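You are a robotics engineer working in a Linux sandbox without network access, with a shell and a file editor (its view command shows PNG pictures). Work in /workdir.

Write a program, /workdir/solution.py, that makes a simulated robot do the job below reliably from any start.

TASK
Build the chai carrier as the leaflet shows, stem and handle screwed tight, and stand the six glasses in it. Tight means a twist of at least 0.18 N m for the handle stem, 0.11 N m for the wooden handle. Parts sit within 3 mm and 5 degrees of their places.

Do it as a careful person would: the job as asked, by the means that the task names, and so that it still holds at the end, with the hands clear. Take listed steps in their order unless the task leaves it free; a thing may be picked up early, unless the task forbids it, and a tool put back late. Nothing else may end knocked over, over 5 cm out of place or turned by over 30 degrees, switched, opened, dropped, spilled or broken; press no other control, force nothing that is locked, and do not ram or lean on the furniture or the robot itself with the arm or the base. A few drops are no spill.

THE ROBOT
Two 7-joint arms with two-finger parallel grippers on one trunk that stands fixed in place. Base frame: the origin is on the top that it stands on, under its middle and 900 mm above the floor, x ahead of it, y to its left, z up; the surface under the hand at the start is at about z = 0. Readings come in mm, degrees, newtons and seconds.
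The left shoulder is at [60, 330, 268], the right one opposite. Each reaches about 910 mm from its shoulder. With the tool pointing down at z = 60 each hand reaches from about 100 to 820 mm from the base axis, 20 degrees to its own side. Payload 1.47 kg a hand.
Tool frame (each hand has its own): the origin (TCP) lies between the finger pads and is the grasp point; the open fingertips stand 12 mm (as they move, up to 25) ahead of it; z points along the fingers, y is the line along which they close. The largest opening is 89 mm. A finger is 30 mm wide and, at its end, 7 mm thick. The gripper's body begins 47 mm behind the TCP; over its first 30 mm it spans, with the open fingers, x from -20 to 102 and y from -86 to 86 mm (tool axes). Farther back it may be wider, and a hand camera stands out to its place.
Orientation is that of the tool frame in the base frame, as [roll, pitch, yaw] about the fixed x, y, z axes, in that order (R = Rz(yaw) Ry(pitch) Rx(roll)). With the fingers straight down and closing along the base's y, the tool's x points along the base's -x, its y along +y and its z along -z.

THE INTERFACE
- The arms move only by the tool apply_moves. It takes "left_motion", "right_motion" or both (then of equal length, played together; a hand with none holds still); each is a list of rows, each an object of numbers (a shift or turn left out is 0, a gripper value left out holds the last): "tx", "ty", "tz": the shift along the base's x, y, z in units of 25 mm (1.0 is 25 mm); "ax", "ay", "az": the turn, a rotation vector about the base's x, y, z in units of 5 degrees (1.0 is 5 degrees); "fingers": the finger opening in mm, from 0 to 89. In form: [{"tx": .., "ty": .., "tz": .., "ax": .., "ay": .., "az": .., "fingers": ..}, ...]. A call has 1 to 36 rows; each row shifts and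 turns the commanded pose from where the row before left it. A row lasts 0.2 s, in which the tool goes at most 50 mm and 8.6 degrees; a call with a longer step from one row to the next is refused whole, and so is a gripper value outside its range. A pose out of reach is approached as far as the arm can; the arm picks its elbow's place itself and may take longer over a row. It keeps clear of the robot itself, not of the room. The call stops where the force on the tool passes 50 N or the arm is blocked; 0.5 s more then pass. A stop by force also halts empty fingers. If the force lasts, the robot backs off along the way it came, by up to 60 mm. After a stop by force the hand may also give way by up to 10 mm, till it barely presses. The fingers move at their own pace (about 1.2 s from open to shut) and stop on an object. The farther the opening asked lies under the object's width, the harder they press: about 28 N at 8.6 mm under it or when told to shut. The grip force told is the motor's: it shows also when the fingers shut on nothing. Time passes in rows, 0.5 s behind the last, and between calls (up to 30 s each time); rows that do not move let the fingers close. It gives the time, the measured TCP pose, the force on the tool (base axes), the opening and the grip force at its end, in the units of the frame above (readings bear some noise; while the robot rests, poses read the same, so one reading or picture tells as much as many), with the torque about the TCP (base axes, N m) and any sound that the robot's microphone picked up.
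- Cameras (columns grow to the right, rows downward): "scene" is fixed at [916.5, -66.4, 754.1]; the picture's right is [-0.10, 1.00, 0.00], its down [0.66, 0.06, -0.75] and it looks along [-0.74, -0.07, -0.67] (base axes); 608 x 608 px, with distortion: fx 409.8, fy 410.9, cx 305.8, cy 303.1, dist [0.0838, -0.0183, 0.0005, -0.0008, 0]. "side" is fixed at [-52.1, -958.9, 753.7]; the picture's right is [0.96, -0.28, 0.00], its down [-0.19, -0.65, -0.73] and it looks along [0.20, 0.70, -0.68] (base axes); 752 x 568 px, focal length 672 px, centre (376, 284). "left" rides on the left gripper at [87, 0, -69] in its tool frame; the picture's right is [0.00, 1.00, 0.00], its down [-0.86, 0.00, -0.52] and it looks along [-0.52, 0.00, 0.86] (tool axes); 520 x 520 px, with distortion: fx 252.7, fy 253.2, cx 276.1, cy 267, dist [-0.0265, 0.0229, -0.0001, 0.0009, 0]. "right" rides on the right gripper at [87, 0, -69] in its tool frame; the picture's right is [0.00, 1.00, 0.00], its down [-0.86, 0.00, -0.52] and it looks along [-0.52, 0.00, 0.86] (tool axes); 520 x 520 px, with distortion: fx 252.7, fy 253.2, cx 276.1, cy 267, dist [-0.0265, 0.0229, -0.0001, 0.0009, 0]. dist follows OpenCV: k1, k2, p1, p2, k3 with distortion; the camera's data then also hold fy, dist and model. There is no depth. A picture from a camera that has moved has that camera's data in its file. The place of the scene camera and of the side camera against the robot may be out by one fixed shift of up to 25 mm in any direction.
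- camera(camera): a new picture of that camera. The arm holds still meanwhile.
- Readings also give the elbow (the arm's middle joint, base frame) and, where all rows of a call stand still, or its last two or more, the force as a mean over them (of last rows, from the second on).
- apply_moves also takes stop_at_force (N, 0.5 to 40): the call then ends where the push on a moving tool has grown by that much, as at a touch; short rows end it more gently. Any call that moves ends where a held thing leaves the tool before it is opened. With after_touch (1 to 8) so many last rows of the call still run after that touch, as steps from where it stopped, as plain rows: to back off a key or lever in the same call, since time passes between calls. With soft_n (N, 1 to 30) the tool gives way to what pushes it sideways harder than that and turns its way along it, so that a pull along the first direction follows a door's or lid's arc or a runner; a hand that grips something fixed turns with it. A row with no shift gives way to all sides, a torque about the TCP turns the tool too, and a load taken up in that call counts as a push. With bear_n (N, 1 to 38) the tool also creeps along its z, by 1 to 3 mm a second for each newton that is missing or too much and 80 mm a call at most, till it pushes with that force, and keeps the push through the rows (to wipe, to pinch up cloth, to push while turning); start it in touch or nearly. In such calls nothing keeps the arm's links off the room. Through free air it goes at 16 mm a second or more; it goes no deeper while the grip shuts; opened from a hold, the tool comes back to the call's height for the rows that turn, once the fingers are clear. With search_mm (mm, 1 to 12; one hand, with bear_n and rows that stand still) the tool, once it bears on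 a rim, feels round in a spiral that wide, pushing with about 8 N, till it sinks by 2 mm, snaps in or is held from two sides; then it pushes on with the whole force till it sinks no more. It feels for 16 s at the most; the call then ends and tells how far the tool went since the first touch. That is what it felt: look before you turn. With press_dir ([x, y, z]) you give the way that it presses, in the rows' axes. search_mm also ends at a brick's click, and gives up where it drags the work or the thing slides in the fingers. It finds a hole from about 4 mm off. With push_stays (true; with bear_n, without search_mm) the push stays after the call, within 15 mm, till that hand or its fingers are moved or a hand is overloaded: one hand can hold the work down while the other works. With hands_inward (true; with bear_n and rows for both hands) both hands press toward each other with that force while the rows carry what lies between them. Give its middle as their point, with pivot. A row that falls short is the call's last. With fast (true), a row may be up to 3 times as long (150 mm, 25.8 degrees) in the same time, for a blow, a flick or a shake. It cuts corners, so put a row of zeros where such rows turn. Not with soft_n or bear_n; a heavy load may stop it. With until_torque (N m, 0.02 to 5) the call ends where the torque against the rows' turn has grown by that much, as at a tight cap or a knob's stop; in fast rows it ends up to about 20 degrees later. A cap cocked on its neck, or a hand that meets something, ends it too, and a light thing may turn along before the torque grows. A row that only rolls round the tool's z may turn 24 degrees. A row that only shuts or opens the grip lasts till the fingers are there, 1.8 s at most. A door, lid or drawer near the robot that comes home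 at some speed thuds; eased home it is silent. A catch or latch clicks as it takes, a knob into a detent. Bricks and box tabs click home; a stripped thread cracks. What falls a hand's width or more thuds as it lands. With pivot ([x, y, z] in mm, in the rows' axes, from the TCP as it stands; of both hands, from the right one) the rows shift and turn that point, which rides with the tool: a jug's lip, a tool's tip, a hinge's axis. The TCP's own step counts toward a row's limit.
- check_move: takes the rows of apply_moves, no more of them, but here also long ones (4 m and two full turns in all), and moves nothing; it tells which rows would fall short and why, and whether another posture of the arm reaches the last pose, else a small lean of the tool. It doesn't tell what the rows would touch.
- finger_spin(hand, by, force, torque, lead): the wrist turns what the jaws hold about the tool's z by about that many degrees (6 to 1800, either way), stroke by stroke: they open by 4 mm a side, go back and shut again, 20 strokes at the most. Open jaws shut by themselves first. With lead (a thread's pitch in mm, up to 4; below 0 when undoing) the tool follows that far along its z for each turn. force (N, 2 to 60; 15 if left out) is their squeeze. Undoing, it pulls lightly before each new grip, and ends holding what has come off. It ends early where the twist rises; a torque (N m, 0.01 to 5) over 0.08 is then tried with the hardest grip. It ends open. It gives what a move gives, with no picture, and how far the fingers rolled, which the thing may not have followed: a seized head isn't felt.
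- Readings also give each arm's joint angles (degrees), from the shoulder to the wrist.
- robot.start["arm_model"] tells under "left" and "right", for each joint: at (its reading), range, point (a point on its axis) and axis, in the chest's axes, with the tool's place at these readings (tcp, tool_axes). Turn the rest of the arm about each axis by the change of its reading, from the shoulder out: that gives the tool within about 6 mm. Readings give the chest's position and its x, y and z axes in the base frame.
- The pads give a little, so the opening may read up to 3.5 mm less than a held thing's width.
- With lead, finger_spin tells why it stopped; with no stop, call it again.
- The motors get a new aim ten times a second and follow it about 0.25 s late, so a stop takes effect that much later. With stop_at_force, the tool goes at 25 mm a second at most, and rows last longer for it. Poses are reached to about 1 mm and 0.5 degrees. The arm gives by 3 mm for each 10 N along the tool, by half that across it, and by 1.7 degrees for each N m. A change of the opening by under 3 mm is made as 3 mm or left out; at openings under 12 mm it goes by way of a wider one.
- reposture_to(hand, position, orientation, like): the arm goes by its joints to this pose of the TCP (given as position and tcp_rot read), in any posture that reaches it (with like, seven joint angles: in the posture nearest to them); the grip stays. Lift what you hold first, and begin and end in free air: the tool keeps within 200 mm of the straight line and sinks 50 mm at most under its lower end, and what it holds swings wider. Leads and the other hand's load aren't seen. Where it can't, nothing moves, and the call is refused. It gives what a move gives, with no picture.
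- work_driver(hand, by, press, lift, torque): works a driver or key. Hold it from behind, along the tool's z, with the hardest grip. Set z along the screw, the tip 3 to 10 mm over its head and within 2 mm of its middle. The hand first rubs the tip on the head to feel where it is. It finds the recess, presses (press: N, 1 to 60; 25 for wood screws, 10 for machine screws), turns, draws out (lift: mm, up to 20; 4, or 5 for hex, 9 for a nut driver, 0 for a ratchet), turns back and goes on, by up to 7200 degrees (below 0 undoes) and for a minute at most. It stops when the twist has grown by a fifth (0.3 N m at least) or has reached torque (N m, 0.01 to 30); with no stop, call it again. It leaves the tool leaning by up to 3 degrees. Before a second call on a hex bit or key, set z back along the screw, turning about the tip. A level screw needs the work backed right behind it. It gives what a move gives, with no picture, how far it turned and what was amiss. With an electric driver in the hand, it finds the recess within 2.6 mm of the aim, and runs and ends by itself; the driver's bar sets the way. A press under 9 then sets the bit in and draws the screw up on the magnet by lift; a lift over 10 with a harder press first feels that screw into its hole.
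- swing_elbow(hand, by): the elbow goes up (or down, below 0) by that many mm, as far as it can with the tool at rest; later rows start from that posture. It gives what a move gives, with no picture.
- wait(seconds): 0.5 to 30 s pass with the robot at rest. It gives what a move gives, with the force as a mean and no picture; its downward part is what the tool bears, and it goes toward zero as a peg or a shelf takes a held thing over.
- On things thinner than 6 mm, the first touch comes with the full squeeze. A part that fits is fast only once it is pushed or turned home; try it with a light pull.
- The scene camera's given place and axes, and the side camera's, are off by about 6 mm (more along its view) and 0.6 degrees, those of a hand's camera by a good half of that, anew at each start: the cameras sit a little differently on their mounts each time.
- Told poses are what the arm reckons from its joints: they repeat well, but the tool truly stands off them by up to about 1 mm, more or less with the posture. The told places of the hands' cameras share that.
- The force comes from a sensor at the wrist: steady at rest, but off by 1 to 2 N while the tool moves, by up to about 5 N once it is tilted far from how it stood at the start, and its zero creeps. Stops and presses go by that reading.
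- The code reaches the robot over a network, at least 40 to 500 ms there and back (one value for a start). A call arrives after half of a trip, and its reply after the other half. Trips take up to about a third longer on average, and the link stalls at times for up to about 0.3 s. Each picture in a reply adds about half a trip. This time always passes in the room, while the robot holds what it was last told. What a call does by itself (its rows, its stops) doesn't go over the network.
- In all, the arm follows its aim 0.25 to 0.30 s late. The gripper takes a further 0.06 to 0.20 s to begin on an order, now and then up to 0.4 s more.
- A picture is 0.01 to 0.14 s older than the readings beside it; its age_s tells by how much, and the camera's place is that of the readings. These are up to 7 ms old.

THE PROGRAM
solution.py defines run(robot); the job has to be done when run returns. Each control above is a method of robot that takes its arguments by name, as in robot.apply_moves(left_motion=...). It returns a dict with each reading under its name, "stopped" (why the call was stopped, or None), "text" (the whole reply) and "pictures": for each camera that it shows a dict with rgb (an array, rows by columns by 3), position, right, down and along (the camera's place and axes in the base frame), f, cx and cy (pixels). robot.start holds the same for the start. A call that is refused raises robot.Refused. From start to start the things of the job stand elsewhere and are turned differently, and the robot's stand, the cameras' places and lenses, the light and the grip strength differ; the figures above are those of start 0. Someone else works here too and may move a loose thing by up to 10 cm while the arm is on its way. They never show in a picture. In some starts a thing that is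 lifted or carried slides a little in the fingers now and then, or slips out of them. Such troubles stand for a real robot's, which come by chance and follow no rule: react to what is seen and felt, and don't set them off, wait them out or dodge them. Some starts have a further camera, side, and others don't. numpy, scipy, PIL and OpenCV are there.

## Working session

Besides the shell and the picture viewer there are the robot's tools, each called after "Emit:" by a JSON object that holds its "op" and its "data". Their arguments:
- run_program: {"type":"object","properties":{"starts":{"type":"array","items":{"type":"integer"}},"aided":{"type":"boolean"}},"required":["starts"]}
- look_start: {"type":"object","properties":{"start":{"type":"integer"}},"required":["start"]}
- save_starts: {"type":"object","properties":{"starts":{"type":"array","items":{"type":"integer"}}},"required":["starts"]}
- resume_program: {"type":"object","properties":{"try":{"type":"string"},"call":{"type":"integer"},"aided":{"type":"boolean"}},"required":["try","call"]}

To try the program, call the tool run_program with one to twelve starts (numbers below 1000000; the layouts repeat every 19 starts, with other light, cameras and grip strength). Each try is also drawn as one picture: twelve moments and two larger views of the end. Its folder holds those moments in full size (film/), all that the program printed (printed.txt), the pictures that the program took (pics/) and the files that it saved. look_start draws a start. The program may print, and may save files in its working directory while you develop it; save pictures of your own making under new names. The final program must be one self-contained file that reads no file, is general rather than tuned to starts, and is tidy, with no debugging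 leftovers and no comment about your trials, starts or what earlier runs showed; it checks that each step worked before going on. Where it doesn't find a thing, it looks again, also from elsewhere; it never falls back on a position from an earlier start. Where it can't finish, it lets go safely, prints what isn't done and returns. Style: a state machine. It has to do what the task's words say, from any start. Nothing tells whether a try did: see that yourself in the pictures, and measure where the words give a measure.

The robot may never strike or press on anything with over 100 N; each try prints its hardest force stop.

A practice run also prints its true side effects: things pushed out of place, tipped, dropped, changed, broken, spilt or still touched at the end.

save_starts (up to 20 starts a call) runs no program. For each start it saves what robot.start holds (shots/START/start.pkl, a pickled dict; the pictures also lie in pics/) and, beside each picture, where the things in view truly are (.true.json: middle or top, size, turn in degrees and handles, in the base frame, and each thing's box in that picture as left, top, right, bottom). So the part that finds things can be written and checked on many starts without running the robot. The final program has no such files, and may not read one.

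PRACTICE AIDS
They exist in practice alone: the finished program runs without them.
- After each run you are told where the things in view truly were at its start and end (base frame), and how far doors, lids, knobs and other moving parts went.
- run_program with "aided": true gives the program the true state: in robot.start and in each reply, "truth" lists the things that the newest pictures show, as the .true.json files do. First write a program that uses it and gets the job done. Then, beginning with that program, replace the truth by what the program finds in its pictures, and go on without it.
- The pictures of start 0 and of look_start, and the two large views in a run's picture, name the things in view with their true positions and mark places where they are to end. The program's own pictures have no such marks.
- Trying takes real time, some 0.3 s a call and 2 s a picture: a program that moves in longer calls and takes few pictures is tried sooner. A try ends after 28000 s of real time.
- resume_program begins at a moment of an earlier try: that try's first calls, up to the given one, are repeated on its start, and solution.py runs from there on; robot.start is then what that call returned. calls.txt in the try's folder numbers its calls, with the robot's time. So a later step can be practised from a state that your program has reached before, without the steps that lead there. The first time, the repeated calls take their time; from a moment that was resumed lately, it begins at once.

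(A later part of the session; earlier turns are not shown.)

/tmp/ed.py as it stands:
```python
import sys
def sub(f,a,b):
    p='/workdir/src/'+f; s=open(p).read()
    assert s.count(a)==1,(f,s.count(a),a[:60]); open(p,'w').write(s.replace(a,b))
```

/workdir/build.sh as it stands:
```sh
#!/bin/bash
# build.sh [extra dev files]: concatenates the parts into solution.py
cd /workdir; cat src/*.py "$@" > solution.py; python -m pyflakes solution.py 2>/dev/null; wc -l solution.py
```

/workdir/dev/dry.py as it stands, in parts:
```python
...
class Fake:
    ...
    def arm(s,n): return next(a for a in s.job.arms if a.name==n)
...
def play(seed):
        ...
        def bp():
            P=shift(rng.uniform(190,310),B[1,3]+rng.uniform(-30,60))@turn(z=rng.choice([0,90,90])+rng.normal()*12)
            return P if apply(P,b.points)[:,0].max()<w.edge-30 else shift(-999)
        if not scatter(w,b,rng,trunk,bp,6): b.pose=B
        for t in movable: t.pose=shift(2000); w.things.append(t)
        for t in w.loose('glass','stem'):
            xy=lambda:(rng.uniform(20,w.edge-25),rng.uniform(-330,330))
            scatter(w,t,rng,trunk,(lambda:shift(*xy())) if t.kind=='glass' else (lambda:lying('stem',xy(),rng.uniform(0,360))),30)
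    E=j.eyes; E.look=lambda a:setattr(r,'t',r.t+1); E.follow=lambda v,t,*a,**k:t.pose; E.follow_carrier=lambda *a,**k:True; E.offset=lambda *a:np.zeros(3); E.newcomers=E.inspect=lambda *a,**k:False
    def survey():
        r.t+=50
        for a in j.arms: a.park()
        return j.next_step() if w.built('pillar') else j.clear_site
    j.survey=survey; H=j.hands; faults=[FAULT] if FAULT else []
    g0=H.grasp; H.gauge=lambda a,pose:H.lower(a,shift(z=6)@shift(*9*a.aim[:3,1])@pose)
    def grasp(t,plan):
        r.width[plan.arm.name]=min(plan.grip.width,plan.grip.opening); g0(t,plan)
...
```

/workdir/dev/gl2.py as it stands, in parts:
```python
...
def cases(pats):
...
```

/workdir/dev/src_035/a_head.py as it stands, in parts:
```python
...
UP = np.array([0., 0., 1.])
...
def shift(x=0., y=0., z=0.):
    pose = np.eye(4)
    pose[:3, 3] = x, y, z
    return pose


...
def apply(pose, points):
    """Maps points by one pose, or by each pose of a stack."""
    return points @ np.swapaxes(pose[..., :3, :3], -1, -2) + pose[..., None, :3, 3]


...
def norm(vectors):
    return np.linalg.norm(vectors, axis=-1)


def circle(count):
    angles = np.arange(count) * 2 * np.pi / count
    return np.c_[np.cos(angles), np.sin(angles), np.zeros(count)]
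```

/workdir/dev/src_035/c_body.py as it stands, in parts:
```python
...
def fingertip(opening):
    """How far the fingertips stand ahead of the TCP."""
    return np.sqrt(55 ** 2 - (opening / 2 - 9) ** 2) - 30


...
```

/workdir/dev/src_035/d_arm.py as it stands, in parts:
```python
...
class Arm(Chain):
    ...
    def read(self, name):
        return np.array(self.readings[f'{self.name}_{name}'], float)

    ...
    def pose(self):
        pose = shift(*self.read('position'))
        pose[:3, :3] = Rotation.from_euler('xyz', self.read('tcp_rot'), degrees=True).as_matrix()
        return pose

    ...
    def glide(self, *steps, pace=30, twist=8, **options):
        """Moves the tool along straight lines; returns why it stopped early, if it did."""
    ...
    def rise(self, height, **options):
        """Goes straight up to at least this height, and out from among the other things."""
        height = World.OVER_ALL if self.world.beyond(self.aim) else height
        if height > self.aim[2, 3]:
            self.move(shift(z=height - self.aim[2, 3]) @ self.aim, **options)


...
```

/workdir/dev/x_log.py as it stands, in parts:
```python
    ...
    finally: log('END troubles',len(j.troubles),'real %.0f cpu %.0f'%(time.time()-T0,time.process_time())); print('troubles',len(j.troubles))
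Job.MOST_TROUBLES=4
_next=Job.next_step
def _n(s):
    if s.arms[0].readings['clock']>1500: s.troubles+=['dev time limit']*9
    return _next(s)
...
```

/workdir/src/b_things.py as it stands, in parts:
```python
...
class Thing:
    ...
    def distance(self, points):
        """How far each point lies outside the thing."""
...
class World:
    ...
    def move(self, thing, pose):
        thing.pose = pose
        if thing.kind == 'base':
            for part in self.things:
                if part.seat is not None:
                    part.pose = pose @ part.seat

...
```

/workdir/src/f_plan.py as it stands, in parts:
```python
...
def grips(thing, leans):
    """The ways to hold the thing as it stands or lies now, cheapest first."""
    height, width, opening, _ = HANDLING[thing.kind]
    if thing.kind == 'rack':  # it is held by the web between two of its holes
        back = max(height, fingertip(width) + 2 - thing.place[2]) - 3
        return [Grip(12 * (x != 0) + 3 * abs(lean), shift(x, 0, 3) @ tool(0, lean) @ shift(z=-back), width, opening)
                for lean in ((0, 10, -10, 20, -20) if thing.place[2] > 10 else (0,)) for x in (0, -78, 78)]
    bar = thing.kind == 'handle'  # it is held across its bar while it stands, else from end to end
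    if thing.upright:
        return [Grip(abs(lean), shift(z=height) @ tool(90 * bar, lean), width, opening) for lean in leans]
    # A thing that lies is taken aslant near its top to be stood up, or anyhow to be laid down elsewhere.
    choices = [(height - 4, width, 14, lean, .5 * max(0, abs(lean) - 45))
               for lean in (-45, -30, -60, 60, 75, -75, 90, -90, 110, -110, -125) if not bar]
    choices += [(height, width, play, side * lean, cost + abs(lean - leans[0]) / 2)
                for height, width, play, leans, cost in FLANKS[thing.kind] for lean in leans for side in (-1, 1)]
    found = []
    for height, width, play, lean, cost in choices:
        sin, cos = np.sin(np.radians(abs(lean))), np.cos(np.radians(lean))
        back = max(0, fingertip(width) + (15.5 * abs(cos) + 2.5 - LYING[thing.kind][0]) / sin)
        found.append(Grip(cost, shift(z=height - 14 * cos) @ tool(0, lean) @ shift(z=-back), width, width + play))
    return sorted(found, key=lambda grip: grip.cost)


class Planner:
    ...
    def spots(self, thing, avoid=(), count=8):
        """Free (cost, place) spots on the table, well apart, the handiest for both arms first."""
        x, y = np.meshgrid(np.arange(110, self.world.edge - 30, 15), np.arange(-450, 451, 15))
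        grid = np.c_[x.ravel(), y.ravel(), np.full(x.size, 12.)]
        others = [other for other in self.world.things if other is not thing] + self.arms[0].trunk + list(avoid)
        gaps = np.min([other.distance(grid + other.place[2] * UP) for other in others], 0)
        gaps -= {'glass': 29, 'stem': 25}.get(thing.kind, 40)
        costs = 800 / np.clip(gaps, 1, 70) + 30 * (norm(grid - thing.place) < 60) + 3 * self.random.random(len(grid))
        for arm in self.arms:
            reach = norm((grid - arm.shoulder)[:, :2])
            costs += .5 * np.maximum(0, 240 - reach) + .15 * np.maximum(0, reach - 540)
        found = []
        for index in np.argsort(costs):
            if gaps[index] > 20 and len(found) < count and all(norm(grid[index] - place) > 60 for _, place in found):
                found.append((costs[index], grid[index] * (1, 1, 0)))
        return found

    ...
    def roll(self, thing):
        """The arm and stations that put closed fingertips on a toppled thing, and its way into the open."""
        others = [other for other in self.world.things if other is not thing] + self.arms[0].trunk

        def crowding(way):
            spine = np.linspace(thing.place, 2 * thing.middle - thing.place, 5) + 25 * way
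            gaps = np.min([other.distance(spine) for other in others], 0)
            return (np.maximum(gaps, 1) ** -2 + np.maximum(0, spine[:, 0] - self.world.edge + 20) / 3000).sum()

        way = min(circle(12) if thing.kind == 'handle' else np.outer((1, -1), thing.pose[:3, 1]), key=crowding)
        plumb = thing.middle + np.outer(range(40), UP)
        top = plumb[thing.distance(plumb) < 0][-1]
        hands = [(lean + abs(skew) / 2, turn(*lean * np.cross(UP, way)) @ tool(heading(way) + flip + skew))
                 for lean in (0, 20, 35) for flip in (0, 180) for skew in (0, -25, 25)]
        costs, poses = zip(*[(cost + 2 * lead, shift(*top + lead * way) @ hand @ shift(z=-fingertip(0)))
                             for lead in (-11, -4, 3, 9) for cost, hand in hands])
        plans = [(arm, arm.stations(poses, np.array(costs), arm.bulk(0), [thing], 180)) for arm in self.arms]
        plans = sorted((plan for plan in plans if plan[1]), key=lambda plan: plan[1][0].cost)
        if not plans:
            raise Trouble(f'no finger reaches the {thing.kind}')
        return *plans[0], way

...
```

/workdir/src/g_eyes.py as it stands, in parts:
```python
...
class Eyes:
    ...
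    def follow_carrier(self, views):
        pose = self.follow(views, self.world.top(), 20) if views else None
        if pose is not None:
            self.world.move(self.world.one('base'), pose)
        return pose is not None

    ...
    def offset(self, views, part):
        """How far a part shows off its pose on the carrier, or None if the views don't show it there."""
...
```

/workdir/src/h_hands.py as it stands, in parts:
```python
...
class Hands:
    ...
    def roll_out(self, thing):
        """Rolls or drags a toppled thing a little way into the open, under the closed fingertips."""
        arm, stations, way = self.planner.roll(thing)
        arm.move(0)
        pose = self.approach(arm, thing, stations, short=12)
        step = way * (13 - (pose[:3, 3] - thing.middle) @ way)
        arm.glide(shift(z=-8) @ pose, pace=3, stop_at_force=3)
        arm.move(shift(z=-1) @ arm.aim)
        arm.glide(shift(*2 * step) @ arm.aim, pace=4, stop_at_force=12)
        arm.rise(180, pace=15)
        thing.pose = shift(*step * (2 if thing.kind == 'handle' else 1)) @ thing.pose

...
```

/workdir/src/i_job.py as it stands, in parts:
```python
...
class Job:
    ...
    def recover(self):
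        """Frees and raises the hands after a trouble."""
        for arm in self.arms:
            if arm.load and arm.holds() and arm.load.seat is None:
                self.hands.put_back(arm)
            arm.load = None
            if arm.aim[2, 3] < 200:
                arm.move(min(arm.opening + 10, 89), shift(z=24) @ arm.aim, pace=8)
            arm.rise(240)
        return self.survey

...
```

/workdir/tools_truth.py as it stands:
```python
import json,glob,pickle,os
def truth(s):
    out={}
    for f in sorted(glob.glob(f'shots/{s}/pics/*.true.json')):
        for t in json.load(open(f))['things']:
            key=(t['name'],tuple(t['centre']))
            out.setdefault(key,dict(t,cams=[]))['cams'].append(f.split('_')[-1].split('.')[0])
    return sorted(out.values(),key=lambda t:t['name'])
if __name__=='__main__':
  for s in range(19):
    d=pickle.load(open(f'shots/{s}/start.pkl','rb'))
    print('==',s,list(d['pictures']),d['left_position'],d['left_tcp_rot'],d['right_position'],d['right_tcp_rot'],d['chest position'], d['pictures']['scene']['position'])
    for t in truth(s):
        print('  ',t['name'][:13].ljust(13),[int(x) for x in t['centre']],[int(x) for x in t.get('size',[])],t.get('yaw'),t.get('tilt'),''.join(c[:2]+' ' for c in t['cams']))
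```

```bash
cd /workdir && export OMP_NUM_THREADS=1 OPENBLAS_NUM_THREADS=1 && python - <<'E'
exec(open('/tmp/ed.py').read())
s=open('/workdir/src/f_plan.py').read()
a=s.index("        others = [other for other in self.world.things if other is not thing] + self.arms[0].trunk\n\n        def crowding"); b=s.index("        way = min(circle(12)")
s=s[:a]+'''        bar = thing.kind == 'handle'

        def crowding(way):
            points = apply(thing.pose, thing.points) + (48 if bar else 25) * way
            gaps = [other.distance(points) for other in self.world.things if other is not thing]
            gaps += [part.distance(points) - 40 for part in self.arms[0].trunk] + [self.world.edge + 10 - points[:, 0]]
            return np.exp(-np.array(gaps) / 25).sum() * self.random.uniform(1, 1.3)

'''+s[b:]
s=s.replace("way = min(circle(12) if thing.kind == 'handle' else","way = min(circle(12) if bar else")
open('/workdir/src/f_plan.py','w').write(s)
sub('h_hands.py','''        step = way * (13 - (pose[:3, 3] - thing.middle) @ way)
''','''        lead = (apply(pose, fingertip(0) * UP[None])[0] - thing.middle) @ way
        stroke, share = (48, 1) if thing.kind == 'handle' else (26 - 2 * lead, .5)
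''')
sub('h_hands.py',"arm.glide(shift(*2 * step) @ arm.aim","arm.glide(shift(*stroke * way) @ arm.aim")
sub('h_hands.py',"thing.pose = shift(*step * (2 if thing.kind == 'handle' else 1)) @ thing.pose","thing.pose = shift(*share * stroke * way) @ thing.pose")
E
(V=1 FAR=1 timeout 570 python dev/tiph.py 0:9 handle > /tmp/a.txt 2>&1 & V=1 FAR=1 timeout 570 python dev/tiph.py 9:19 handle > /tmp/b.txt 2>&1; wait); cat /tmp/a.txt /tmp/b.txt | tr '|' '\n' | grep '!\|{' | cut -c1-260
```

```text
 [ 151. -385.   11.]roll[ 151. -385.] roll[ 175. -427.] roll[ 216. -451.] roll[ 264. -451.] roll[ 216. -451.] roll[ 264. -451.] roll[ 216. -451.] roll[ 264. -451.] !many
 [ 117. -241.   11.]roll[ 117. -241.] roll[ 117. -193.] roll[  75. -169.] roll[  27. -169.] !the left hand cannot get there@roll_out.approach.hover
 [  60. -212.   16.]roll[  60. -212.] Dl120/126 !the left hand cannot get there@grasp.approach.hover
5 [ 186. -185.   11.]roll[ 186. -185.] !the arm fell short@roll_out.rise.move 
 [  65. -232.   11.]roll[  65. -232.] sl30/65 !the left hand cannot get there@grasp.approach.hover
8 [ 464. -279.   16.]roll[ 464. -279.] roll[ 423. -255.] roll[ 423. -207.] roll[ 423. -159.] roll[ 423. -207.] roll[ 423. -255.] roll[ 423. -207.] roll[ 423. -159.] !many 
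 [ 100. -403.   11.]roll[ 100. -403.] !no finger reaches the handle@roll.roll_out.roll
{'the left hand cannot get there@grasp.approach.hover': 2, 'the arm fell short@roll_out.rise.move': 1, 'no finger reaches the handle@roll.roll_out.roll': 1, 'ok': 29, 'the left hand cannot get there@roll_out.approach.hover': 1, 'many': 2}
 [  60. -213.   16.]roll[  60. -213.] Dl120/131 !the left hand cannot get there@grasp.approach.hover
 [ 155. -275.   16.]roll[ 155. -275.] roll[ 203. -275.] roll[ 251. -275.] !the arm fell short@roll_out.rise.move
{'the left hand cannot get there@grasp.approach.hover': 1, 'ok': 38, 'the arm fell short@roll_out.rise.move': 1}
```

```bash
cd /workdir && export OMP_NUM_THREADS=1 OPENBLAS_NUM_THREADS=1 && python - <<'E'
exec(open('/tmp/ed.py').read())
sub('i_job.py','''                arm.move(min(arm.opening + 10, 89), shift(z=24) @ arm.aim, pace=8)
            arm.rise(240)
''','''                arm.glide(min(arm.opening + 10, 89), shift(z=24) @ arm.aim, pace=8)
            with suppress(Trouble):
                arm.rise(240)
''')
E
head -40 dev/tip.py | cut -c1-250
```

```text
# tipped glasses next to the finished carrier: can the planner get them?
__name__='x'
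exec(open('/workdir/dev/dry.py').read())
def scene(n):
    r=Fake(n); j=r.job=Job(r); w=j.world; fill(w,truth(n)); pose,_=j.planner.site(); b=w.one('base'); b.pose=pose
    origins=[g.place.copy() for g in w.loose('glass')]
    w.things=[t for t in w.things if t.kind not in('glass','pillar','rack','stem')]
    for k in('pillar','rack','stem','glass'):
        for p in list(SEATS[k])[:5]:
            t=Thing(k,pose@shift(*p)); t.seat=shift(*p); t.tight=True; w.things.append(t)
    for a in j.arms: a.readings[a.name+'_joint angles']=a.PARK
    return j,w,origins
def tipped(w,trunk,o,rng):
    g=Thing('glass',np.eye(4))
    def ok(P):
        g.pose=P; return gap(g,w.things+trunk)>1 and apply(P,g.points)[:,0].max()<w.edge+42
    for _ in range(50):
        a=rng.uniform(0,360); P=lying('glass',o+rng.uniform(55,75)*turn(z=a)[:3,0],a)
        if ok(P): break
    else: return None
    apex=P[:3,3]-189*P[:3,2]; apex[2]=0; total=rng.normal()*14
    for s in np.linspace(0,total,15):
        Q=shift(*apex)@turn(z=s)@shift(*-apex)@P
        if not ok(Q): break
        last=Q
    g.pose=last; return g
res=[]
for n in range(*map(int,sys.argv[1].split(':'))):
    j,w,origins=scene(n); rng=np.random.default_rng(n); out=[]
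    for o in list(origins)*int(os.environ.get('N',2)):
        g=tipped(w,j.arms[0].trunk,o,rng)
        if g is None: continue
        w.things.append(g); m=g.middle[:2].round(); hd=heading(g.pose[:,2]); r='many'
        for k in range(5):
            if any(j.planner.picks(a,g,gr) for gr in grips(g,()) for a in j.arms): r=k; break
            try: arm,st,way=j.planner.roll(g)
            except Trouble: r='X'; break
            g.pose=shift(*way*min(22,13-(st[0].pose[:3,3]-g.middle)@way))@g.pose
        w.things.remove(g); res.append(r)
        if r!=0: out.append(f'{r}{m}h{hd:.0f}')
```

```bash
cd /workdir && export OMP_NUM_THREADS=1 OPENBLAS_NUM_THREADS=1 && sed -i 's/13-(st\[0\].pose\[:3,3\]-g.middle)@way/13-(apply(st[0].pose,fingertip(0)*UP[None])[0]-g.middle)@way/' dev/tip.py && (timeout 570 python dev/tip.py 0:10 > /tmp/a.txt 2>&1 & timeout 570 python dev/tip.py 10:19 > /tmp/b.txt 2>&1; wait); cat /tmp/a.txt /tmp/b.txt | cut -c1-200
```

```text
0 [ 274. -200.] 1[  15. -227.]h-122 1[  62. -100.]h52
1 [218. -33.] 
2 [ 308. -238.] 
3 [274.   0.] 1[65. 79.]h131
4 [200. -84.] 2[308.  44.]h-71 2[216.  80.]h-175
5 [220. -56.] 1[135.  86.]h-167
6 [ 264. -110.] 2[ 66. 230.]h173 1[180.  73.]h19
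7 [ 304. -204.] 1[101.  45.]h111 4[ 68. -44.]h-138
8 [ 274. -185.] 2[ 394. -163.]h95 1[458. 180.]h80 4[ 391. -282.]h-98 1[454. 156.]h-97
9 [ 294. -251.] 1[95. 67.]h-70 1[ 229. -140.]h177 1[ 75. 221.]h159
{0: 101, 1: 11, 2: 4, 4: 2}
10 [ 305. -239.] 1[ 47. -92.]h52 1[77. 51.]h-91
11 [ 286. -195.] 
12 [ 274. -200.] 2[163. -67.]h48 2[ 398. -208.]h98
13 [210. -91.] 1[ 431. -234.]h-24 many[ 37. 249.]h158
14 [276. -99.] 2[337.  65.]h-176 many[ 421. -190.]h-93 3[254.  63.]h-2 many[157.  26.]h-83
15 [ 255. -114.] 1[87. 71.]h-64 1[462.  37.]h98
16 [ 274. -100.] 1[174.  24.]h-143 4[ 50. 239.]h-166 4[180.  27.]h-116 1[ 409. -151.]h-97
17 [ 314. -244.] 2[ 119. -250.]h-57 2[294. -62.]h-174
18 [ 255. -117.] many[127. 290.]h57
{0: 89, 1: 7, 2: 5, 3: 1, 4: 2, 'many': 4}
```

```bash
cd /workdir && export OMP_NUM_THREADS=1 OPENBLAS_NUM_THREADS=1 && sed 's/E.offset=lambda \*a:np.zeros(3)/E.offset=lambda *a:np.array([1.6,0,0])/' dev/dry.py > /tmp/dry2.py && timeout 300 python /tmp/dry2.py 2:4 | cut -c1-200; sed -i 's/MOST_TROUBLES=4/MOST_TROUBLES=9/; s/>1500: s.troubles/>2200: s.troubles/' dev/x_log.py; ./build.sh dev/x_log.py; python - <<'E'
__name__='x'
import sys; sys.argv=['x']
exec(open('/workdir/dev/gl2.py').read())
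R=[]
for name,w,v,g,true,before in cases(['035_*']):
    e=Eyes(None,w,None); e.follow_carrier([v]); o=e.offset([v],g); R.append(norm(o))
R=np.array(R); print(len(R),(R>1.5).mean())
E
```

```text
2 OK  sim 1105 cpu 25 put glass[260.  60.]; put base[ 308. -238.]; put stem[125. -90.]  
3 OK  sim 1150 cpu 42 put stem[110. -90.]_; put stem[ 125. -105.]; put handle[305. 240.]  
1752 solution.py
72 0.2777777777777778
```

Emit:
{"op": "run_program", "data": {"starts": [205,202,193,208,209,213,215,216,217,220,225,210], "aided": true}}

```text
start 205: the program ran to its end; ended at 962 s after 609 calls; force stops 0; side effects: none; picture: runs/036_start205/film.png
truly, at the start (base frame, mm): carrier base middle [255.0, -114.0, 39.0], turned -83.0 degrees; glass rack middle [211.0, -417.0, 23.0], turned -94.0 degrees; brass pillar middle [429.0, -280.0, 36.0], turned 90.0 degrees; brass pillar middle [429.0, -320.0, 36.0], turned 90.0 degrees; brass pillar middle [429.0, -360.0, 36.0], turned 90.0 degrees; brass pillar middle [429.0, -400.0, 36.0], turned 90.0 degrees; chai glass middle [261.0, 97.0, 43.0], turned 105.0 degrees; chai glass middle [314.0, 233.0, 43.0], turned 57.0 degrees; chai glass middle [272.0, 357.0, 43.0], turned 153.0 degrees; chai glass middle [77.0, 141.0, 43.0], turned -77.0 degrees; chai glass middle [417.0, -54.0, 43.0], turned -53.0 degrees; chai glass middle [373.0, 82.0, 43.0], turned 102.0 degrees; handle stem middle [401.0, 313.0, 13.0], turned 80.0 degrees; wooden handle middle [429.0, -452.0, 32.0], turned 0.0 degrees; leaflet middle [604.0, 36.0, 133.0], turned -94.0 degrees; spray bottle trigger middle [767.0, 6.0, 225.0], turned to -0.0 degrees (shut 0.0, open 20.0)
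truly, at the end (base frame, mm): carrier base middle [258.0, -116.0, 39.0], turned -83.0 degrees; glass rack middle [258.0, -116.0, 59.0], turned 97.0 degrees; brass pillar middle [343.0, -224.0, 36.0], turned 107.0 degrees; brass pillar middle [315.0, 9.0, 36.0], turned -161.0 degrees; brass pillar middle [172.0, -8.0, 36.0], turned 174.0 degrees; brass pillar middle [201.0, -242.0, 36.0], turned -97.0 degrees; chai glass middle [215.0, -121.0, 59.0], turned 127.0 degrees; chai glass middle [206.0, -45.0, 59.0], turned 117.0 degrees; chai glass middle [223.0, -200.0, 59.0], turned 157.0 degrees; chai glass middle [310.0, -189.0, 59.0], turned 81.0 degrees; chai glass middle [301.0, -111.0, 59.0], turned 174.0 degrees; chai glass middle [292.0, -35.0, 59.0], turned 0.0 degrees; handle stem middle [258.0, -116.0, 107.0], turned -144.0 degrees; wooden handle middle [258.0, -116.0, 156.0], turned 100.0 degrees; plate rest middle [212.0, -418.0, 10.0], turned -94.0 degrees
truly, parts that move: spray bottle trigger turns from 0 (shut) to 20 (open) degrees: -0 at the start, -0 to -0 on the way, -0 at the end
The chai carrier is built and the six glasses stand in it.
troubles 0

start 202: the program ran to its end; ended at 990 s after 526 calls; force stops 0; side effects: none; picture: runs/036_start202/film.png
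truly, at the start (base frame, mm): carrier base middle [274.0, -200.0, 39.0], turned -90.0 degrees; glass rack middle [267.0, -524.0, 23.0], turned -79.0 degrees; brass pillar middle [429.0, -380.0, 36.0], turned 90.0 degrees; brass pillar middle [429.0, -420.0, 36.0], turned 90.0 degrees; brass pillar middle [429.0, -460.0, 36.0], turned 90.0 degrees; brass pillar middle [429.0, -500.0, 36.0], turned 90.0 degrees; chai glass middle [313.0, 267.0, 43.0], turned -5.0 degrees; chai glass middle [80.0, -85.0, 43.0], turned -47.0 degrees; chai glass middle [224.0, 102.0, 43.0], turned -76.0 degrees; chai glass middle [422.0, -269.0, 43.0], turned 34.0 degrees; chai glass middle [355.0, 33.0, 43.0], turned -130.0 degrees; chai glass middle [141.0, 61.0, 43.0], turned -80.0 degrees; handle stem middle [148.0, -223.0, 13.0], turned -125.0 degrees; wooden handle middle [429.0, -552.0, 32.0], turned 0.0 degrees; leaflet middle [592.0, -51.0, 133.0], turned -89.0 degrees; spray bottle trigger middle [767.0, -94.0, 225.0], turned to -0.0 degrees (shut 0.0, open 20.0)
truly, at the end (base frame, mm): carrier base middle [276.0, -201.0, 39.0], turned -90.0 degrees; glass rack middle [276.0, -201.0, 59.0], turned 90.0 degrees; brass pillar middle [348.0, -319.0, 36.0], turned 105.0 degrees; brass pillar middle [347.0, -83.0, 36.0], turned 151.0 degrees; brass pillar middle [203.0, -83.0, 36.0], turned 171.0 degrees; brass pillar middle [204.0, -319.0, 36.0], turned -132.0 degrees; chai glass middle [232.0, -280.0, 59.0], turned 147.0 degrees; chai glass middle [231.0, -202.0, 59.0], turned -104.0 degrees; chai glass middle [232.0, -123.0, 59.0], turned -26.0 degrees; chai glass middle [321.0, -202.0, 59.0], turned 170.0 degrees; chai glass middle [322.0, -124.0, 59.0], turned -137.0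 degrees; chai glass middle [321.0, -281.0, 59.0], turned -170.0 degrees; handle stem middle [276.0, -201.0, 107.0], turned 175.0 degrees; wooden handle middle [276.0, -201.0, 156.0], turned 91.0 degrees; plate rest middle [268.0, -525.0, 10.0], turned -79.0 degrees
truly, parts that move: spray bottle trigger turns from 0 (shut) to 20 (open) degrees: -0 at the start, -0 to -0 on the way, -0 at the end
The chai carrier is built and the six glasses stand in it.
troubles 0

start 193: the program ran to its end; ended at 841 s after 494 calls; force stops 0; side effects: none; picture: runs/036_start193/film.png
truly, at the start (base frame, mm): carrier base middle [274.0, 0.0, 39.0], turned -90.0 degrees; glass rack middle [257.0, -343.0, 23.0], turned -103.0 degrees; brass pillar middle [429.0, -180.0, 36.0], turned 90.0 degrees; brass pillar middle [429.0, -220.0, 36.0], turned 90.0 degrees; brass pillar middle [429.0, -260.0, 36.0], turned 90.0 degrees; brass pillar middle [429.0, -300.0, 36.0], turned 90.0 degrees; chai glass middle [109.0, 136.0, 43.0], turned 46.0 degrees; chai glass middle [359.0, 395.0, 43.0], turned 49.0 degrees; chai glass middle [93.0, 28.0, 43.0], turned 76.0 degrees; chai glass middle [375.0, 275.0, 43.0], turned 59.0 degrees; chai glass middle [413.0, 126.0, 43.0], turned -18.0 degrees; chai glass middle [231.0, 224.0, 43.0], turned 129.0 degrees; handle stem middle [115.0, -67.0, 13.0], turned -134.0 degrees; wooden handle middle [429.0, -352.0, 32.0], turned 0.0 degrees; watering can middle [650.0, -220.0, 105.0], turned 160.0 degrees; parts board middle [429.0, -270.0, 12.0], turned -90.0 degrees
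truly, at the end (base frame, mm): carrier base middle [273.0, 2.0, 39.0], turned -90.0 degrees; glass rack middle [274.0, 2.0, 59.0], turned -90.0 degrees; brass pillar middle [345.0, -116.0, 36.0], turned 103.0 degrees; brass pillar middle [202.0, -116.0, 36.0], turned 82.0 degrees; brass pillar middle [345.0, 120.0, 36.0], turned 141.0 degrees; brass pillar middle [201.0, 120.0, 36.0], turned -106.0 degrees; chai glass middle [318.0, -77.0, 59.0], turned 62.0 degrees; chai glass middle [230.0, -79.0, 59.0], turned 173.0 degrees; chai glass middle [318.0, 3.0, 59.0], turned 48.0 degrees; chai glass middle [230.0, 81.0, 59.0], turned -12.0 degrees; chai glass middle [229.0, 1.0, 59.0], turned -20.0 degrees; chai glass middle [318.0, 80.0, 59.0], turned 120.0 degrees; handle stem middle [273.0, 2.0, 107.0], turned -71.0 degrees; wooden handle middle [273.0, 2.0, 156.0], turned -85.0 degrees
truly, parts that move: spray bottle trigger turns from 0 (shut) to 20 (open) degrees: -0 at the start, -0 to -0 on the way, -0 at the end
The chai carrier is built and the six glasses stand in it.
troubles 0

start 208: the program ran to its end; ended at 995 s after 606 calls; force stops 0; side effects: none; picture: runs/036_start208/film.png
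truly, at the start (base frame, mm): carrier base middle [255.0, -117.0, 39.0], turned 169.0 degrees; glass rack middle [255.0, -385.0, 23.0], turned -77.0 degrees; brass pillar middle [429.0, -280.0, 36.0], turned 90.0 degrees; brass pillar middle [429.0, -320.0, 36.0], turned 90.0 degrees; brass pillar middle [429.0, -360.0, 36.0], turned 90.0 degrees; brass pillar middle [429.0, -400.0, 36.0], turned 90.0 degrees; chai glass middle [236.0, 109.0, 43.0], turned -179.0 degrees; chai glass middle [116.0, 50.0, 43.0], turned 38.0 degrees; chai glass middle [366.0, 122.0, 43.0], turned 179.0 degrees; chai glass middle [122.0, 215.0, 43.0], turned 45.0 degrees; chai glass middle [247.0, 285.0, 43.0], turned 82.0 degrees; chai glass middle [370.0, 221.0, 43.0], turned 111.0 degrees; handle stem middle [262.0, 189.0, 13.0], turned 146.0 degrees; wooden handle middle [429.0, -452.0, 32.0], turned 0.0 degrees; leaflet middle [580.0, 134.0, 133.0], turned -90.0 degrees; watering can middle [650.0, -320.0, 105.0], turned 160.0 degrees
truly, at the end (base frame, mm): carrier base middle [256.0, -118.0, 39.0], turned 169.0 degrees; glass rack middle [257.0, -118.0, 59.0], turned -11.0 degrees; brass pillar middle [359.0, -212.0, 36.0], turned -3.0 degrees; brass pillar middle [386.0, -71.0, 36.0], turned 73.0 degrees; brass pillar middle [154.0, -25.0, 36.0], turned 111.0 degrees; brass pillar middle [127.0, -166.0, 36.0], turned -105.0 degrees; chai glass middle [266.0, -74.0, 59.0], turned 99.0 degrees; chai glass middle [250.0, -161.0, 59.0], turned 38.0 degrees; chai glass middle [344.0, -90.0, 59.0], turned 162.0 degrees; chai glass middle [171.0, -146.0, 59.0], turned -113.0 degrees; chai glass middle [189.0, -59.0, 59.0], turned 173.0 degrees; chai glass middle [326.0,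 -177.0, 59.0], turned 31.0 degrees; handle stem middle [256.0, -118.0, 107.0], turned -145.0 degrees; wooden handle middle [256.0, -118.0, 156.0], turned 173.0 degrees
truly, parts that move: spray bottle trigger turns from 0 (shut) to 20 (open) degrees: -0 at the start, -0 to -0 on the way, -0 at the end
The chai carrier is built and the six glasses stand in it.
troubles 1

start 209: the program ran to its end; ended at 919 s after 550 calls; force stops 0; side effects: none; picture: runs/036_start209/film.png
truly, at the start (base frame, mm): carrier base middle [274.0, -200.0, 39.0], turned -90.0 degrees; glass rack middle [235.0, -527.0, 23.0], turned -101.0 degrees; brass pillar middle [429.0, -380.0, 36.0], turned 90.0 degrees; brass pillar middle [429.0, -420.0, 36.0], turned 90.0 degrees; brass pillar middle [429.0, -460.0, 36.0], turned 90.0 degrees; brass pillar middle [429.0, -500.0, 36.0], turned 90.0 degrees; chai glass middle [25.0, -160.0, 43.0], turned -34.0 degrees; chai glass middle [417.0, -12.0, 43.0], turned 159.0 degrees; chai glass middle [178.0, -12.0, 43.0], turned -57.0 degrees; chai glass middle [397.0, 263.0, 43.0], turned 88.0 degrees; chai glass middle [278.0, 202.0, 43.0], turned 43.0 degrees; chai glass middle [322.0, 101.0, 43.0], turned -10.0 degrees; handle stem middle [420.0, -199.0, 13.0], turned 58.0 degrees; wooden handle middle [429.0, -552.0, 32.0], turned 0.0 degrees; leaflet middle [591.0, -21.0, 133.0], turned -91.0 degrees; parts board middle [429.0, -470.0, 12.0], turned -90.0 degrees
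truly, at the end (base frame, mm): carrier base middle [273.0, -197.0, 39.0], turned -90.0 degrees; glass rack middle [273.0, -197.0, 59.0], turned 90.0 degrees; brass pillar middle [344.0, -315.0, 36.0], turned 25.0 degrees; brass pillar middle [345.0, -79.0, 36.0], turned 157.0 degrees; brass pillar middle [202.0, -78.0, 36.0], turned -91.0 degrees; brass pillar middle [201.0, -314.0, 36.0], turned 174.0 degrees; chai glass middle [229.0, -119.0, 59.0], turned -120.0 degrees; chai glass middle [229.0, -195.0, 59.0], turned 148.0 degrees; chai glass middle [317.0, -196.0, 59.0], turned -159.0 degrees; chai glass middle [229.0, -275.0, 59.0], turned -109.0 degrees; chai glass middle [318.0, -275.0, 59.0], turned 30.0 degrees; chai glass middle [318.0, -119.0, 59.0], turned -40.0 degrees; handle stem middle [273.0, -197.0, 107.0], turned -81.0 degrees; wooden handle middle [273.0, -197.0, 156.0], turned 88.0 degrees; plate rest middle [235.0, -527.0, 10.0], turned -101.0 degrees
truly, parts that move: spray bottle trigger turns from 0 (shut) to 20 (open) degrees: -0 at the start, -0 to -0 on the way, -0 at the end
The chai carrier is built and the six glasses stand in it.
troubles 2

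start 213: the program ran to its end; ended at 819 s after 511 calls; force stops 0; side effects: none; picture: runs/036_start213/film.png
truly, at the start (base frame, mm): carrier base middle [200.0, -84.0, 39.0], turned 89.0 degrees; glass rack middle [246.0, -407.0, 23.0], turned -92.0 degrees; brass pillar middle [429.0, -280.0, 36.0], turned 90.0 degrees; brass pillar middle [429.0, -320.0, 36.0], turned 90.0 degrees; brass pillar middle [429.0, -360.0, 36.0], turned 90.0 degrees; brass pillar middle [429.0, -400.0, 36.0], turned 90.0 degrees; chai glass middle [150.0, 235.0, 43.0], turned -39.0 degrees; chai glass middle [194.0, 102.0, 43.0], turned 174.0 degrees; chai glass middle [289.0, 99.0, 43.0], turned -74.0 degrees; chai glass middle [408.0, -1.0, 43.0], turned 105.0 degrees; chai glass middle [422.0, 258.0, 43.0], turned 98.0 degrees; chai glass middle [248.0, 209.0, 43.0], turned 36.0 degrees; handle stem middle [393.0, -100.0, 13.0], turned 68.0 degrees; wooden handle middle [429.0, -452.0, 32.0], turned 0.0 degrees; leaflet middle [604.0, 50.0, 133.0], turned -89.0 degrees; parts board middle [429.0, -370.0, 12.0], turned -90.0 degrees
truly, at the end (base frame, mm): carrier base middle [200.0, -85.0, 39.0], turned 88.0 degrees; glass rack middle [201.0, -85.0, 59.0], turned 88.0 degrees; brass pillar middle [276.0, 31.0, 36.0], turned 30.0 degrees; brass pillar middle [132.0, 35.0, 36.0], turned 24.0 degrees; brass pillar middle [269.0, -205.0, 36.0], turned 169.0 degrees; brass pillar middle [125.0, -201.0, 36.0], turned -95.0 degrees; chai glass middle [243.0, -164.0, 59.0], turned -49.0 degrees; chai glass middle [246.0, -88.0, 59.0], turned 122.0 degrees; chai glass middle [159.0, -84.0, 59.0], turned -134.0 degrees; chai glass middle [248.0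, -8.0, 59.0], turned 43.0 degrees; chai glass middle [155.0, -161.0, 59.0], turned 36.0 degrees; chai glass middle [160.0, -4.0, 59.0], turned 132.0 degrees; handle stem middle [200.0, -85.0, 107.0], turned -177.0 degrees; wooden handle middle [200.0, -85.0, 156.0], turned 136.0 degrees
The chai carrier is built and the six glasses stand in it.
troubles 0

start 215: the program ran to its end; ended at 891 s after 490 calls; force stops 0; side effects: none; picture: runs/036_start215/film.png
truly, at the start (base frame, mm): carrier base middle [264.0, -110.0, 39.0], turned -92.0 degrees; glass rack middle [239.0, -436.0, 23.0], turned -107.0 degrees; brass pillar middle [427.0, -281.0, 36.0], turned 89.0 degrees; brass pillar middle [426.0, -321.0, 36.0], turned 89.0 degrees; brass pillar middle [426.0, -361.0, 36.0], turned 89.0 degrees; brass pillar middle [425.0, -401.0, 36.0], turned 89.0 degrees; chai glass middle [131.0, 163.0, 43.0], turned -2.0 degrees; chai glass middle [308.0, 261.0, 43.0], turned 82.0 degrees; chai glass middle [416.0, 57.0, 43.0], turned -105.0 degrees; chai glass middle [334.0, 124.0, 43.0], turned 3.0 degrees; chai glass middle [121.0, 59.0, 43.0], turned -168.0 degrees; chai glass middle [416.0, 244.0, 43.0], turned 175.0 degrees; handle stem middle [423.0, 322.0, 13.0], turned 24.0 degrees; wooden handle middle [424.0, -453.0, 32.0], turned -1.0 degrees; leaflet middle [607.0, 44.0, 133.0], turned -89.0 degrees; watering can middle [650.0, -320.0, 105.0], turned 160.0 degrees
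truly, at the end (base frame, mm): carrier base middle [265.0, -108.0, 39.0], turned -92.0 degrees; glass rack middle [265.0, -108.0, 59.0], turned 88.0 degrees; brass pillar middle [331.0, -229.0, 36.0], turned 39.0 degrees; brass pillar middle [341.0, 7.0, 36.0], turned 143.0 degrees; brass pillar middle [198.0, 12.0, 36.0], turned 177.0 degrees; brass pillar middle [188.0, -223.0, 36.0], turned -102.0 degrees; chai glass middle [306.0, -189.0, 59.0], turned 5.0 degrees; chai glass middle [223.0, -29.0, 59.0], turned 171.0 degrees; chai glass middle [221.0, -106.0, 59.0], turned -86.0 degrees; chai glass middle [312.0, -32.0, 59.0], turned -106.0 degrees; chai glass middle [310.0, -109.0, 59.0], turned 136.0 degrees; chai glass middle [218.0, -184.0, 59.0], turned 143.0 degrees; handle stem middle [265.0, -108.0, 107.0], turned -86.0 degrees; wooden handle middle [265.0, -108.0, 156.0], turned 85.0 degrees; plate rest middle [239.0, -435.0, 10.0], turned -107.0 degrees
The chai carrier is built and the six glasses stand in it.
troubles 0

start 216: the program ran to its end; ended at 765 s after 464 calls; force stops 0; side effects: none; picture: runs/036_start216/film.png
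truly, at the start (base frame, mm): carrier base middle [304.0, -204.0, 39.0], turned -90.0 degrees; glass rack middle [253.0, -496.0, 23.0], turned -89.0 degrees; brass pillar middle [429.0, -380.0, 36.0], turned 90.0 degrees; brass pillar middle [429.0, -420.0, 36.0], turned 90.0 degrees; brass pillar middle [429.0, -460.0, 36.0], turned 90.0 degrees; brass pillar middle [429.0, -500.0, 36.0], turned 90.0 degrees; chai glass middle [376.0, 26.0, 43.0], turned 98.0 degrees; chai glass middle [116.0, -120.0, 43.0], turned -78.0 degrees; chai glass middle [126.0, -10.0, 43.0], turned 55.0 degrees; chai glass middle [249.0, 269.0, 43.0], turned 177.0 degrees; chai glass middle [332.0, 161.0, 43.0], turned -165.0 degrees; chai glass middle [257.0, 49.0, 43.0], turned 62.0 degrees; handle stem middle [21.0, -158.0, 13.0], turned 122.0 degrees; wooden handle middle [429.0, -552.0, 32.0], turned 0.0 degrees; leaflet middle [579.0, -73.0, 133.0], turned -82.0 degrees; watering can middle [650.0, -420.0, 105.0], turned 160.0 degrees
truly, at the end (base frame, mm): carrier base middle [304.0, -203.0, 39.0], turned -90.0 degrees; glass rack middle [304.0, -203.0, 59.0], turned 90.0 degrees; brass pillar middle [375.0, -321.0, 36.0], turned 85.0 degrees; brass pillar middle [376.0, -86.0, 36.0], turned 67.0 degrees; brass pillar middle [232.0, -84.0, 36.0], turned 168.0 degrees; brass pillar middle [231.0, -320.0, 36.0], turned -149.0 degrees; chai glass middle [259.0, -203.0, 59.0], turned 120.0 degrees; chai glass middle [348.0, -202.0, 59.0], turned -160.0 degrees; chai glass middle [349.0, -280.0, 59.0], turned -16.0 degrees; chai glass middle [260.0, -281.0, 59.0], turned -172.0 degrees; chai glass middle [259.0, -124.0, 59.0], turned -52.0 degrees; chai glass middle [348.0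, -126.0, 59.0], turned -15.0 degrees; handle stem middle [304.0, -203.0, 107.0], turned -11.0 degrees; wooden handle middle [304.0, -203.0, 156.0], turned 91.0 degrees; plate rest middle [253.0, -495.0, 10.0], turned -89.0 degrees
truly, parts that move: spray bottle trigger turns from 0 (shut) to 20 (open) degrees: -0 at the start, -0 to -0 on the way, -0 at the end
The chai carrier is built and the six glasses stand in it.
troubles 0

start 217: the program ran to its end; ended at 985 s after 517 calls; force stops 0; side effects: none; picture: runs/036_start217/film.png
truly, at the start (base frame, mm): carrier base middle [262.0, -197.0, 39.0], turned -91.0 degrees; glass rack middle [225.0, -536.0, 23.0], turned -110.0 degrees; brass pillar middle [429.0, -380.0, 36.0], turned 90.0 degrees; brass pillar middle [429.0, -420.0, 36.0], turned 90.0 degrees; brass pillar middle [429.0, -460.0, 36.0], turned 90.0 degrees; brass pillar middle [429.0, -500.0, 36.0], turned 90.0 degrees; chai glass middle [175.0, 12.0, 43.0], turned -138.0 degrees; chai glass middle [304.0, 78.0, 43.0], turned -4.0 degrees; chai glass middle [422.0, -223.0, 43.0], turned -162.0 degrees; chai glass middle [349.0, -11.0, 43.0], turned 175.0 degrees; chai glass middle [414.0, 116.0, 43.0], turned 106.0 degrees; chai glass middle [366.0, 257.0, 43.0], turned 54.0 degrees; handle stem middle [206.0, 193.0, 13.0], turned -179.0 degrees; wooden handle middle [429.0, -552.0, 32.0], turned 0.0 degrees; leaflet middle [594.0, -59.0, 133.0], turned -92.0 degrees; watering can middle [650.0, -420.0, 105.0], turned 160.0 degrees
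truly, at the end (base frame, mm): carrier base middle [283.0, -198.0, 39.0], turned -90.0 degrees; glass rack middle [283.0, -199.0, 59.0], turned -90.0 degrees; brass pillar middle [354.0, -316.0, 36.0], turned -150.0 degrees; brass pillar middle [355.0, -81.0, 36.0], turned 153.0 degrees; brass pillar middle [212.0, -80.0, 36.0], turned -112.0 degrees; brass pillar middle [209.0, -316.0, 36.0], turned -154.0 degrees; chai glass middle [327.0, -120.0, 59.0], turned -162.0 degrees; chai glass middle [238.0, -119.0, 59.0], turned 63.0 degrees; chai glass middle [326.0, -200.0, 59.0], turned -144.0 degrees; chai glass middle [238.0, -199.0, 59.0], turned 80.0 degrees; chai glass middle [327.0, -278.0, 59.0], turned 23.0 degrees; chai glass middle [238.0, -277.0, 59.0], turned -140.0 degrees; handle stem middle [283.0, -198.0, 107.0], turned -75.0 degrees; wooden handle middle [283.0, -198.0, 156.0], turned 89.0 degrees; plate rest middle [224.0, -536.0, 10.0], turned -110.0 degrees
truly, parts that move: spray bottle trigger turns from 0 (shut) to 20 (open) degrees: -0 at the start, -0 to -0 on the way, -0 at the end
The chai carrier is built and the six glasses stand in it.
troubles 1

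start 220: the program ran to its end; ended at 978 s after 563 calls; force stops 0; side effects: none; picture: runs/036_start220/film.png
truly, at the start (base frame, mm): carrier base middle [262.0, -207.0, 39.0], turned -89.0 degrees; glass rack middle [236.0, -521.0, 23.0], turned -90.0 degrees; brass pillar middle [429.0, -380.0, 36.0], turned 90.0 degrees; brass pillar middle [429.0, -420.0, 36.0], turned 90.0 degrees; brass pillar middle [429.0, -460.0, 36.0], turned 90.0 degrees; brass pillar middle [429.0, -500.0, 36.0], turned 90.0 degrees; chai glass middle [100.0, 39.0, 43.0], turned 76.0 degrees; chai glass middle [404.0, -88.0, 43.0], turned -4.0 degrees; chai glass middle [279.0, 63.0, 43.0], turned 40.0 degrees; chai glass middle [414.0, 196.0, 43.0], turned -113.0 degrees; chai glass middle [381.0, 89.0, 43.0], turned 178.0 degrees; chai glass middle [248.0, 211.0, 43.0], turned 69.0 degrees; handle stem middle [122.0, 129.0, 13.0], turned -174.0 degrees; wooden handle middle [429.0, -552.0, 32.0], turned 0.0 degrees; leaflet middle [602.0, -66.0, 133.0], turned -88.0 degrees; parts board middle [429.0, -470.0, 12.0], turned -90.0 degrees
truly, at the end (base frame, mm): carrier base middle [285.0, -193.0, 39.0], turned -89.0 degrees; glass rack middle [285.0, -192.0, 59.0], turned 91.0 degrees; brass pillar middle [359.0, -310.0, 36.0], turned 88.0 degrees; brass pillar middle [211.0, -76.0, 36.0], turned 152.0 degrees; brass pillar middle [355.0, -73.0, 36.0], turned 179.0 degrees; brass pillar middle [215.0, -311.0, 36.0], turned -157.0 degrees; chai glass middle [331.0, -270.0, 59.0], turned 1.0 degrees; chai glass middle [329.0, -191.0, 59.0], turned -14.0 degrees; chai glass middle [241.0, -194.0, 59.0], turned 49.0 degrees; chai glass middle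 [241.0, -272.0, 59.0], turned 49.0 degrees; chai glass middle [328.0, -115.0, 59.0], turned 74.0 degrees; chai glass middle [242.0, -113.0, 59.0], turned 175.0 degrees; handle stem middle [285.0, -193.0, 107.0], turned -25.0 degrees; wooden handle middle [285.0, -193.0, 156.0], turned 89.0 degrees; plate rest middle [236.0, -520.0, 10.0], turned -90.0 degrees
truly, parts that move: spray bottle trigger turns from 0 (shut) to 20 (open) degrees: -0 at the start, -0 to -0 on the way, -0 at the end
The chai carrier is built and the six glasses stand in it.
troubles 2

start 225: the program ran to its end; ended at 824 s after 458 calls; force stops 0; side effects: none; picture: runs/036_start225/film.png
truly, at the start (base frame, mm): carrier base middle [274.0, -100.0, 39.0], turned -90.0 degrees; glass rack middle [245.0, -421.0, 23.0], turned -80.0 degrees; brass pillar middle [429.0, -280.0, 36.0], turned 90.0 degrees; brass pillar middle [429.0, -320.0, 36.0], turned 90.0 degrees; brass pillar middle [429.0, -360.0, 36.0], turned 90.0 degrees; brass pillar middle [429.0, -400.0, 36.0], turned 90.0 degrees; chai glass middle [207.0, 93.0, 43.0], turned -107.0 degrees; chai glass middle [98.0, -146.0, 43.0], turned 59.0 degrees; chai glass middle [421.0, -86.0, 43.0], turned 4.0 degrees; chai glass middle [371.0, 301.0, 43.0], turned -25.0 degrees; chai glass middle [358.0, 111.0, 43.0], turned 93.0 degrees; chai glass middle [122.0, 210.0, 43.0], turned -116.0 degrees; handle stem middle [293.0, 173.0, 13.0], turned -98.0 degrees; wooden handle middle [429.0, -452.0, 32.0], turned 0.0 degrees; leaflet middle [590.0, 34.0, 133.0], turned -83.0 degrees; spray bottle trigger middle [767.0, 6.0, 225.0], turned to -0.0 degrees (shut 0.0, open 20.0)
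truly, at the end (base frame, mm): carrier base middle [273.0, -99.0, 39.0], turned -90.0 degrees; glass rack middle [272.0, -98.0, 59.0], turned 90.0 degrees; brass pillar middle [344.0, -217.0, 36.0], turned 91.0 degrees; brass pillar middle [345.0, 19.0, 36.0], turned 65.0 degrees; brass pillar middle [201.0, 19.0, 36.0], turned 88.0 degrees; brass pillar middle [200.0, -217.0, 36.0], turned -116.0 degrees; chai glass middle [316.0, -20.0, 59.0], turned -128.0 degrees; chai glass middle [228.0, -99.0, 59.0], turned 124.0 degrees; chai glass middle [317.0, -97.0, 59.0], turned 18.0 degrees; chai glass middle [229.0, -177.0, 59.0], turned 19.0 degrees; chai glass middle [317.0, -175.0, 59.0], turned 104.0 degrees; chai glass middle [229.0, -20.0, 59.0], turned -8.0 degrees; handle stem middle [273.0, -99.0, 107.0], turned -17.0 degrees; wooden handle middle [273.0, -99.0, 156.0], turned 96.0 degrees; plate rest middle [245.0, -420.0, 10.0], turned -79.0 degrees
truly, parts that move: spray bottle trigger turns from 0 (shut) to 20 (open) degrees: -0 at the start, -0 to -0 on the way, -0 at the end
The chai carrier is built and the six glasses stand in it.
troubles 0

start 210: the program ran to its end; ended at 851 s after 520 calls; force stops 0; side effects: none; picture: runs/036_start210/film.png
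truly, at the start (base frame, mm): carrier base middle [206.0, -33.0, 39.0], turned -173.0 degrees; glass rack middle [222.0, -336.0, 23.0], turned -91.0 degrees; brass pillar middle [429.0, -180.0, 36.0], turned 90.0 degrees; brass pillar middle [429.0, -220.0, 36.0], turned 90.0 degrees; brass pillar middle [429.0, -260.0, 36.0], turned 90.0 degrees; brass pillar middle [429.0, -300.0, 36.0], turned 90.0 degrees; chai glass middle [396.0, 75.0, 43.0], turned 90.0 degrees; chai glass middle [301.0, 186.0, 43.0], turned -166.0 degrees; chai glass middle [186.0, 291.0, 43.0], turned 4.0 degrees; chai glass middle [387.0, 257.0, 43.0], turned 81.0 degrees; chai glass middle [375.0, 359.0, 43.0], turned 23.0 degrees; chai glass middle [275.0, 308.0, 43.0], turned 96.0 degrees; handle stem middle [110.0, 147.0, 13.0], turned 11.0 degrees; wooden handle middle [429.0, -352.0, 32.0], turned 0.0 degrees; leaflet middle [586.0, 226.0, 133.0], turned -85.0 degrees; parts board middle [429.0, -270.0, 12.0], turned -90.0 degrees
truly, at the end (base frame, mm): carrier base middle [220.0, -33.0, 39.0], turned 178.0 degrees; glass rack middle [220.0, -33.0, 59.0], turned -2.0 degrees; brass pillar middle [335.0, -109.0, 36.0], turned 90.0 degrees; brass pillar middle [341.0, 35.0, 36.0], turned 75.0 degrees; brass pillar middle [105.0, 42.0, 36.0], turned 10.0 degrees; brass pillar middle [100.0, -101.0, 36.0], turned 169.0 degrees; chai glass middle [223.0, 11.0, 59.0], turned 110.0 degrees; chai glass middle [220.0, -77.0, 59.0], turned -162.0 degrees; chai glass middle [300.0, 7.0, 59.0], turned 6.0 degrees; chai glass middle [297.0, -81.0, 59.0], turned 85.0 degrees; chai glass middle [140.0, -76.0, 59.0], turned -151.0 degrees; chai glass middle [145.0, 14.0, 59.0], turned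 78.0 degrees; handle stem middle [220.0, -33.0, 107.0], turned -69.0 degrees; wooden handle middle [220.0, -33.0, 156.0], turned 177.0 degrees
truly, parts that move: spray bottle trigger turns from 0 (shut) to 20 (open) degrees: -0 at the start, -0 to -0 on the way, -0 at the end
The chai carrier is built and the six glasses stand in it.
troubles 1
```

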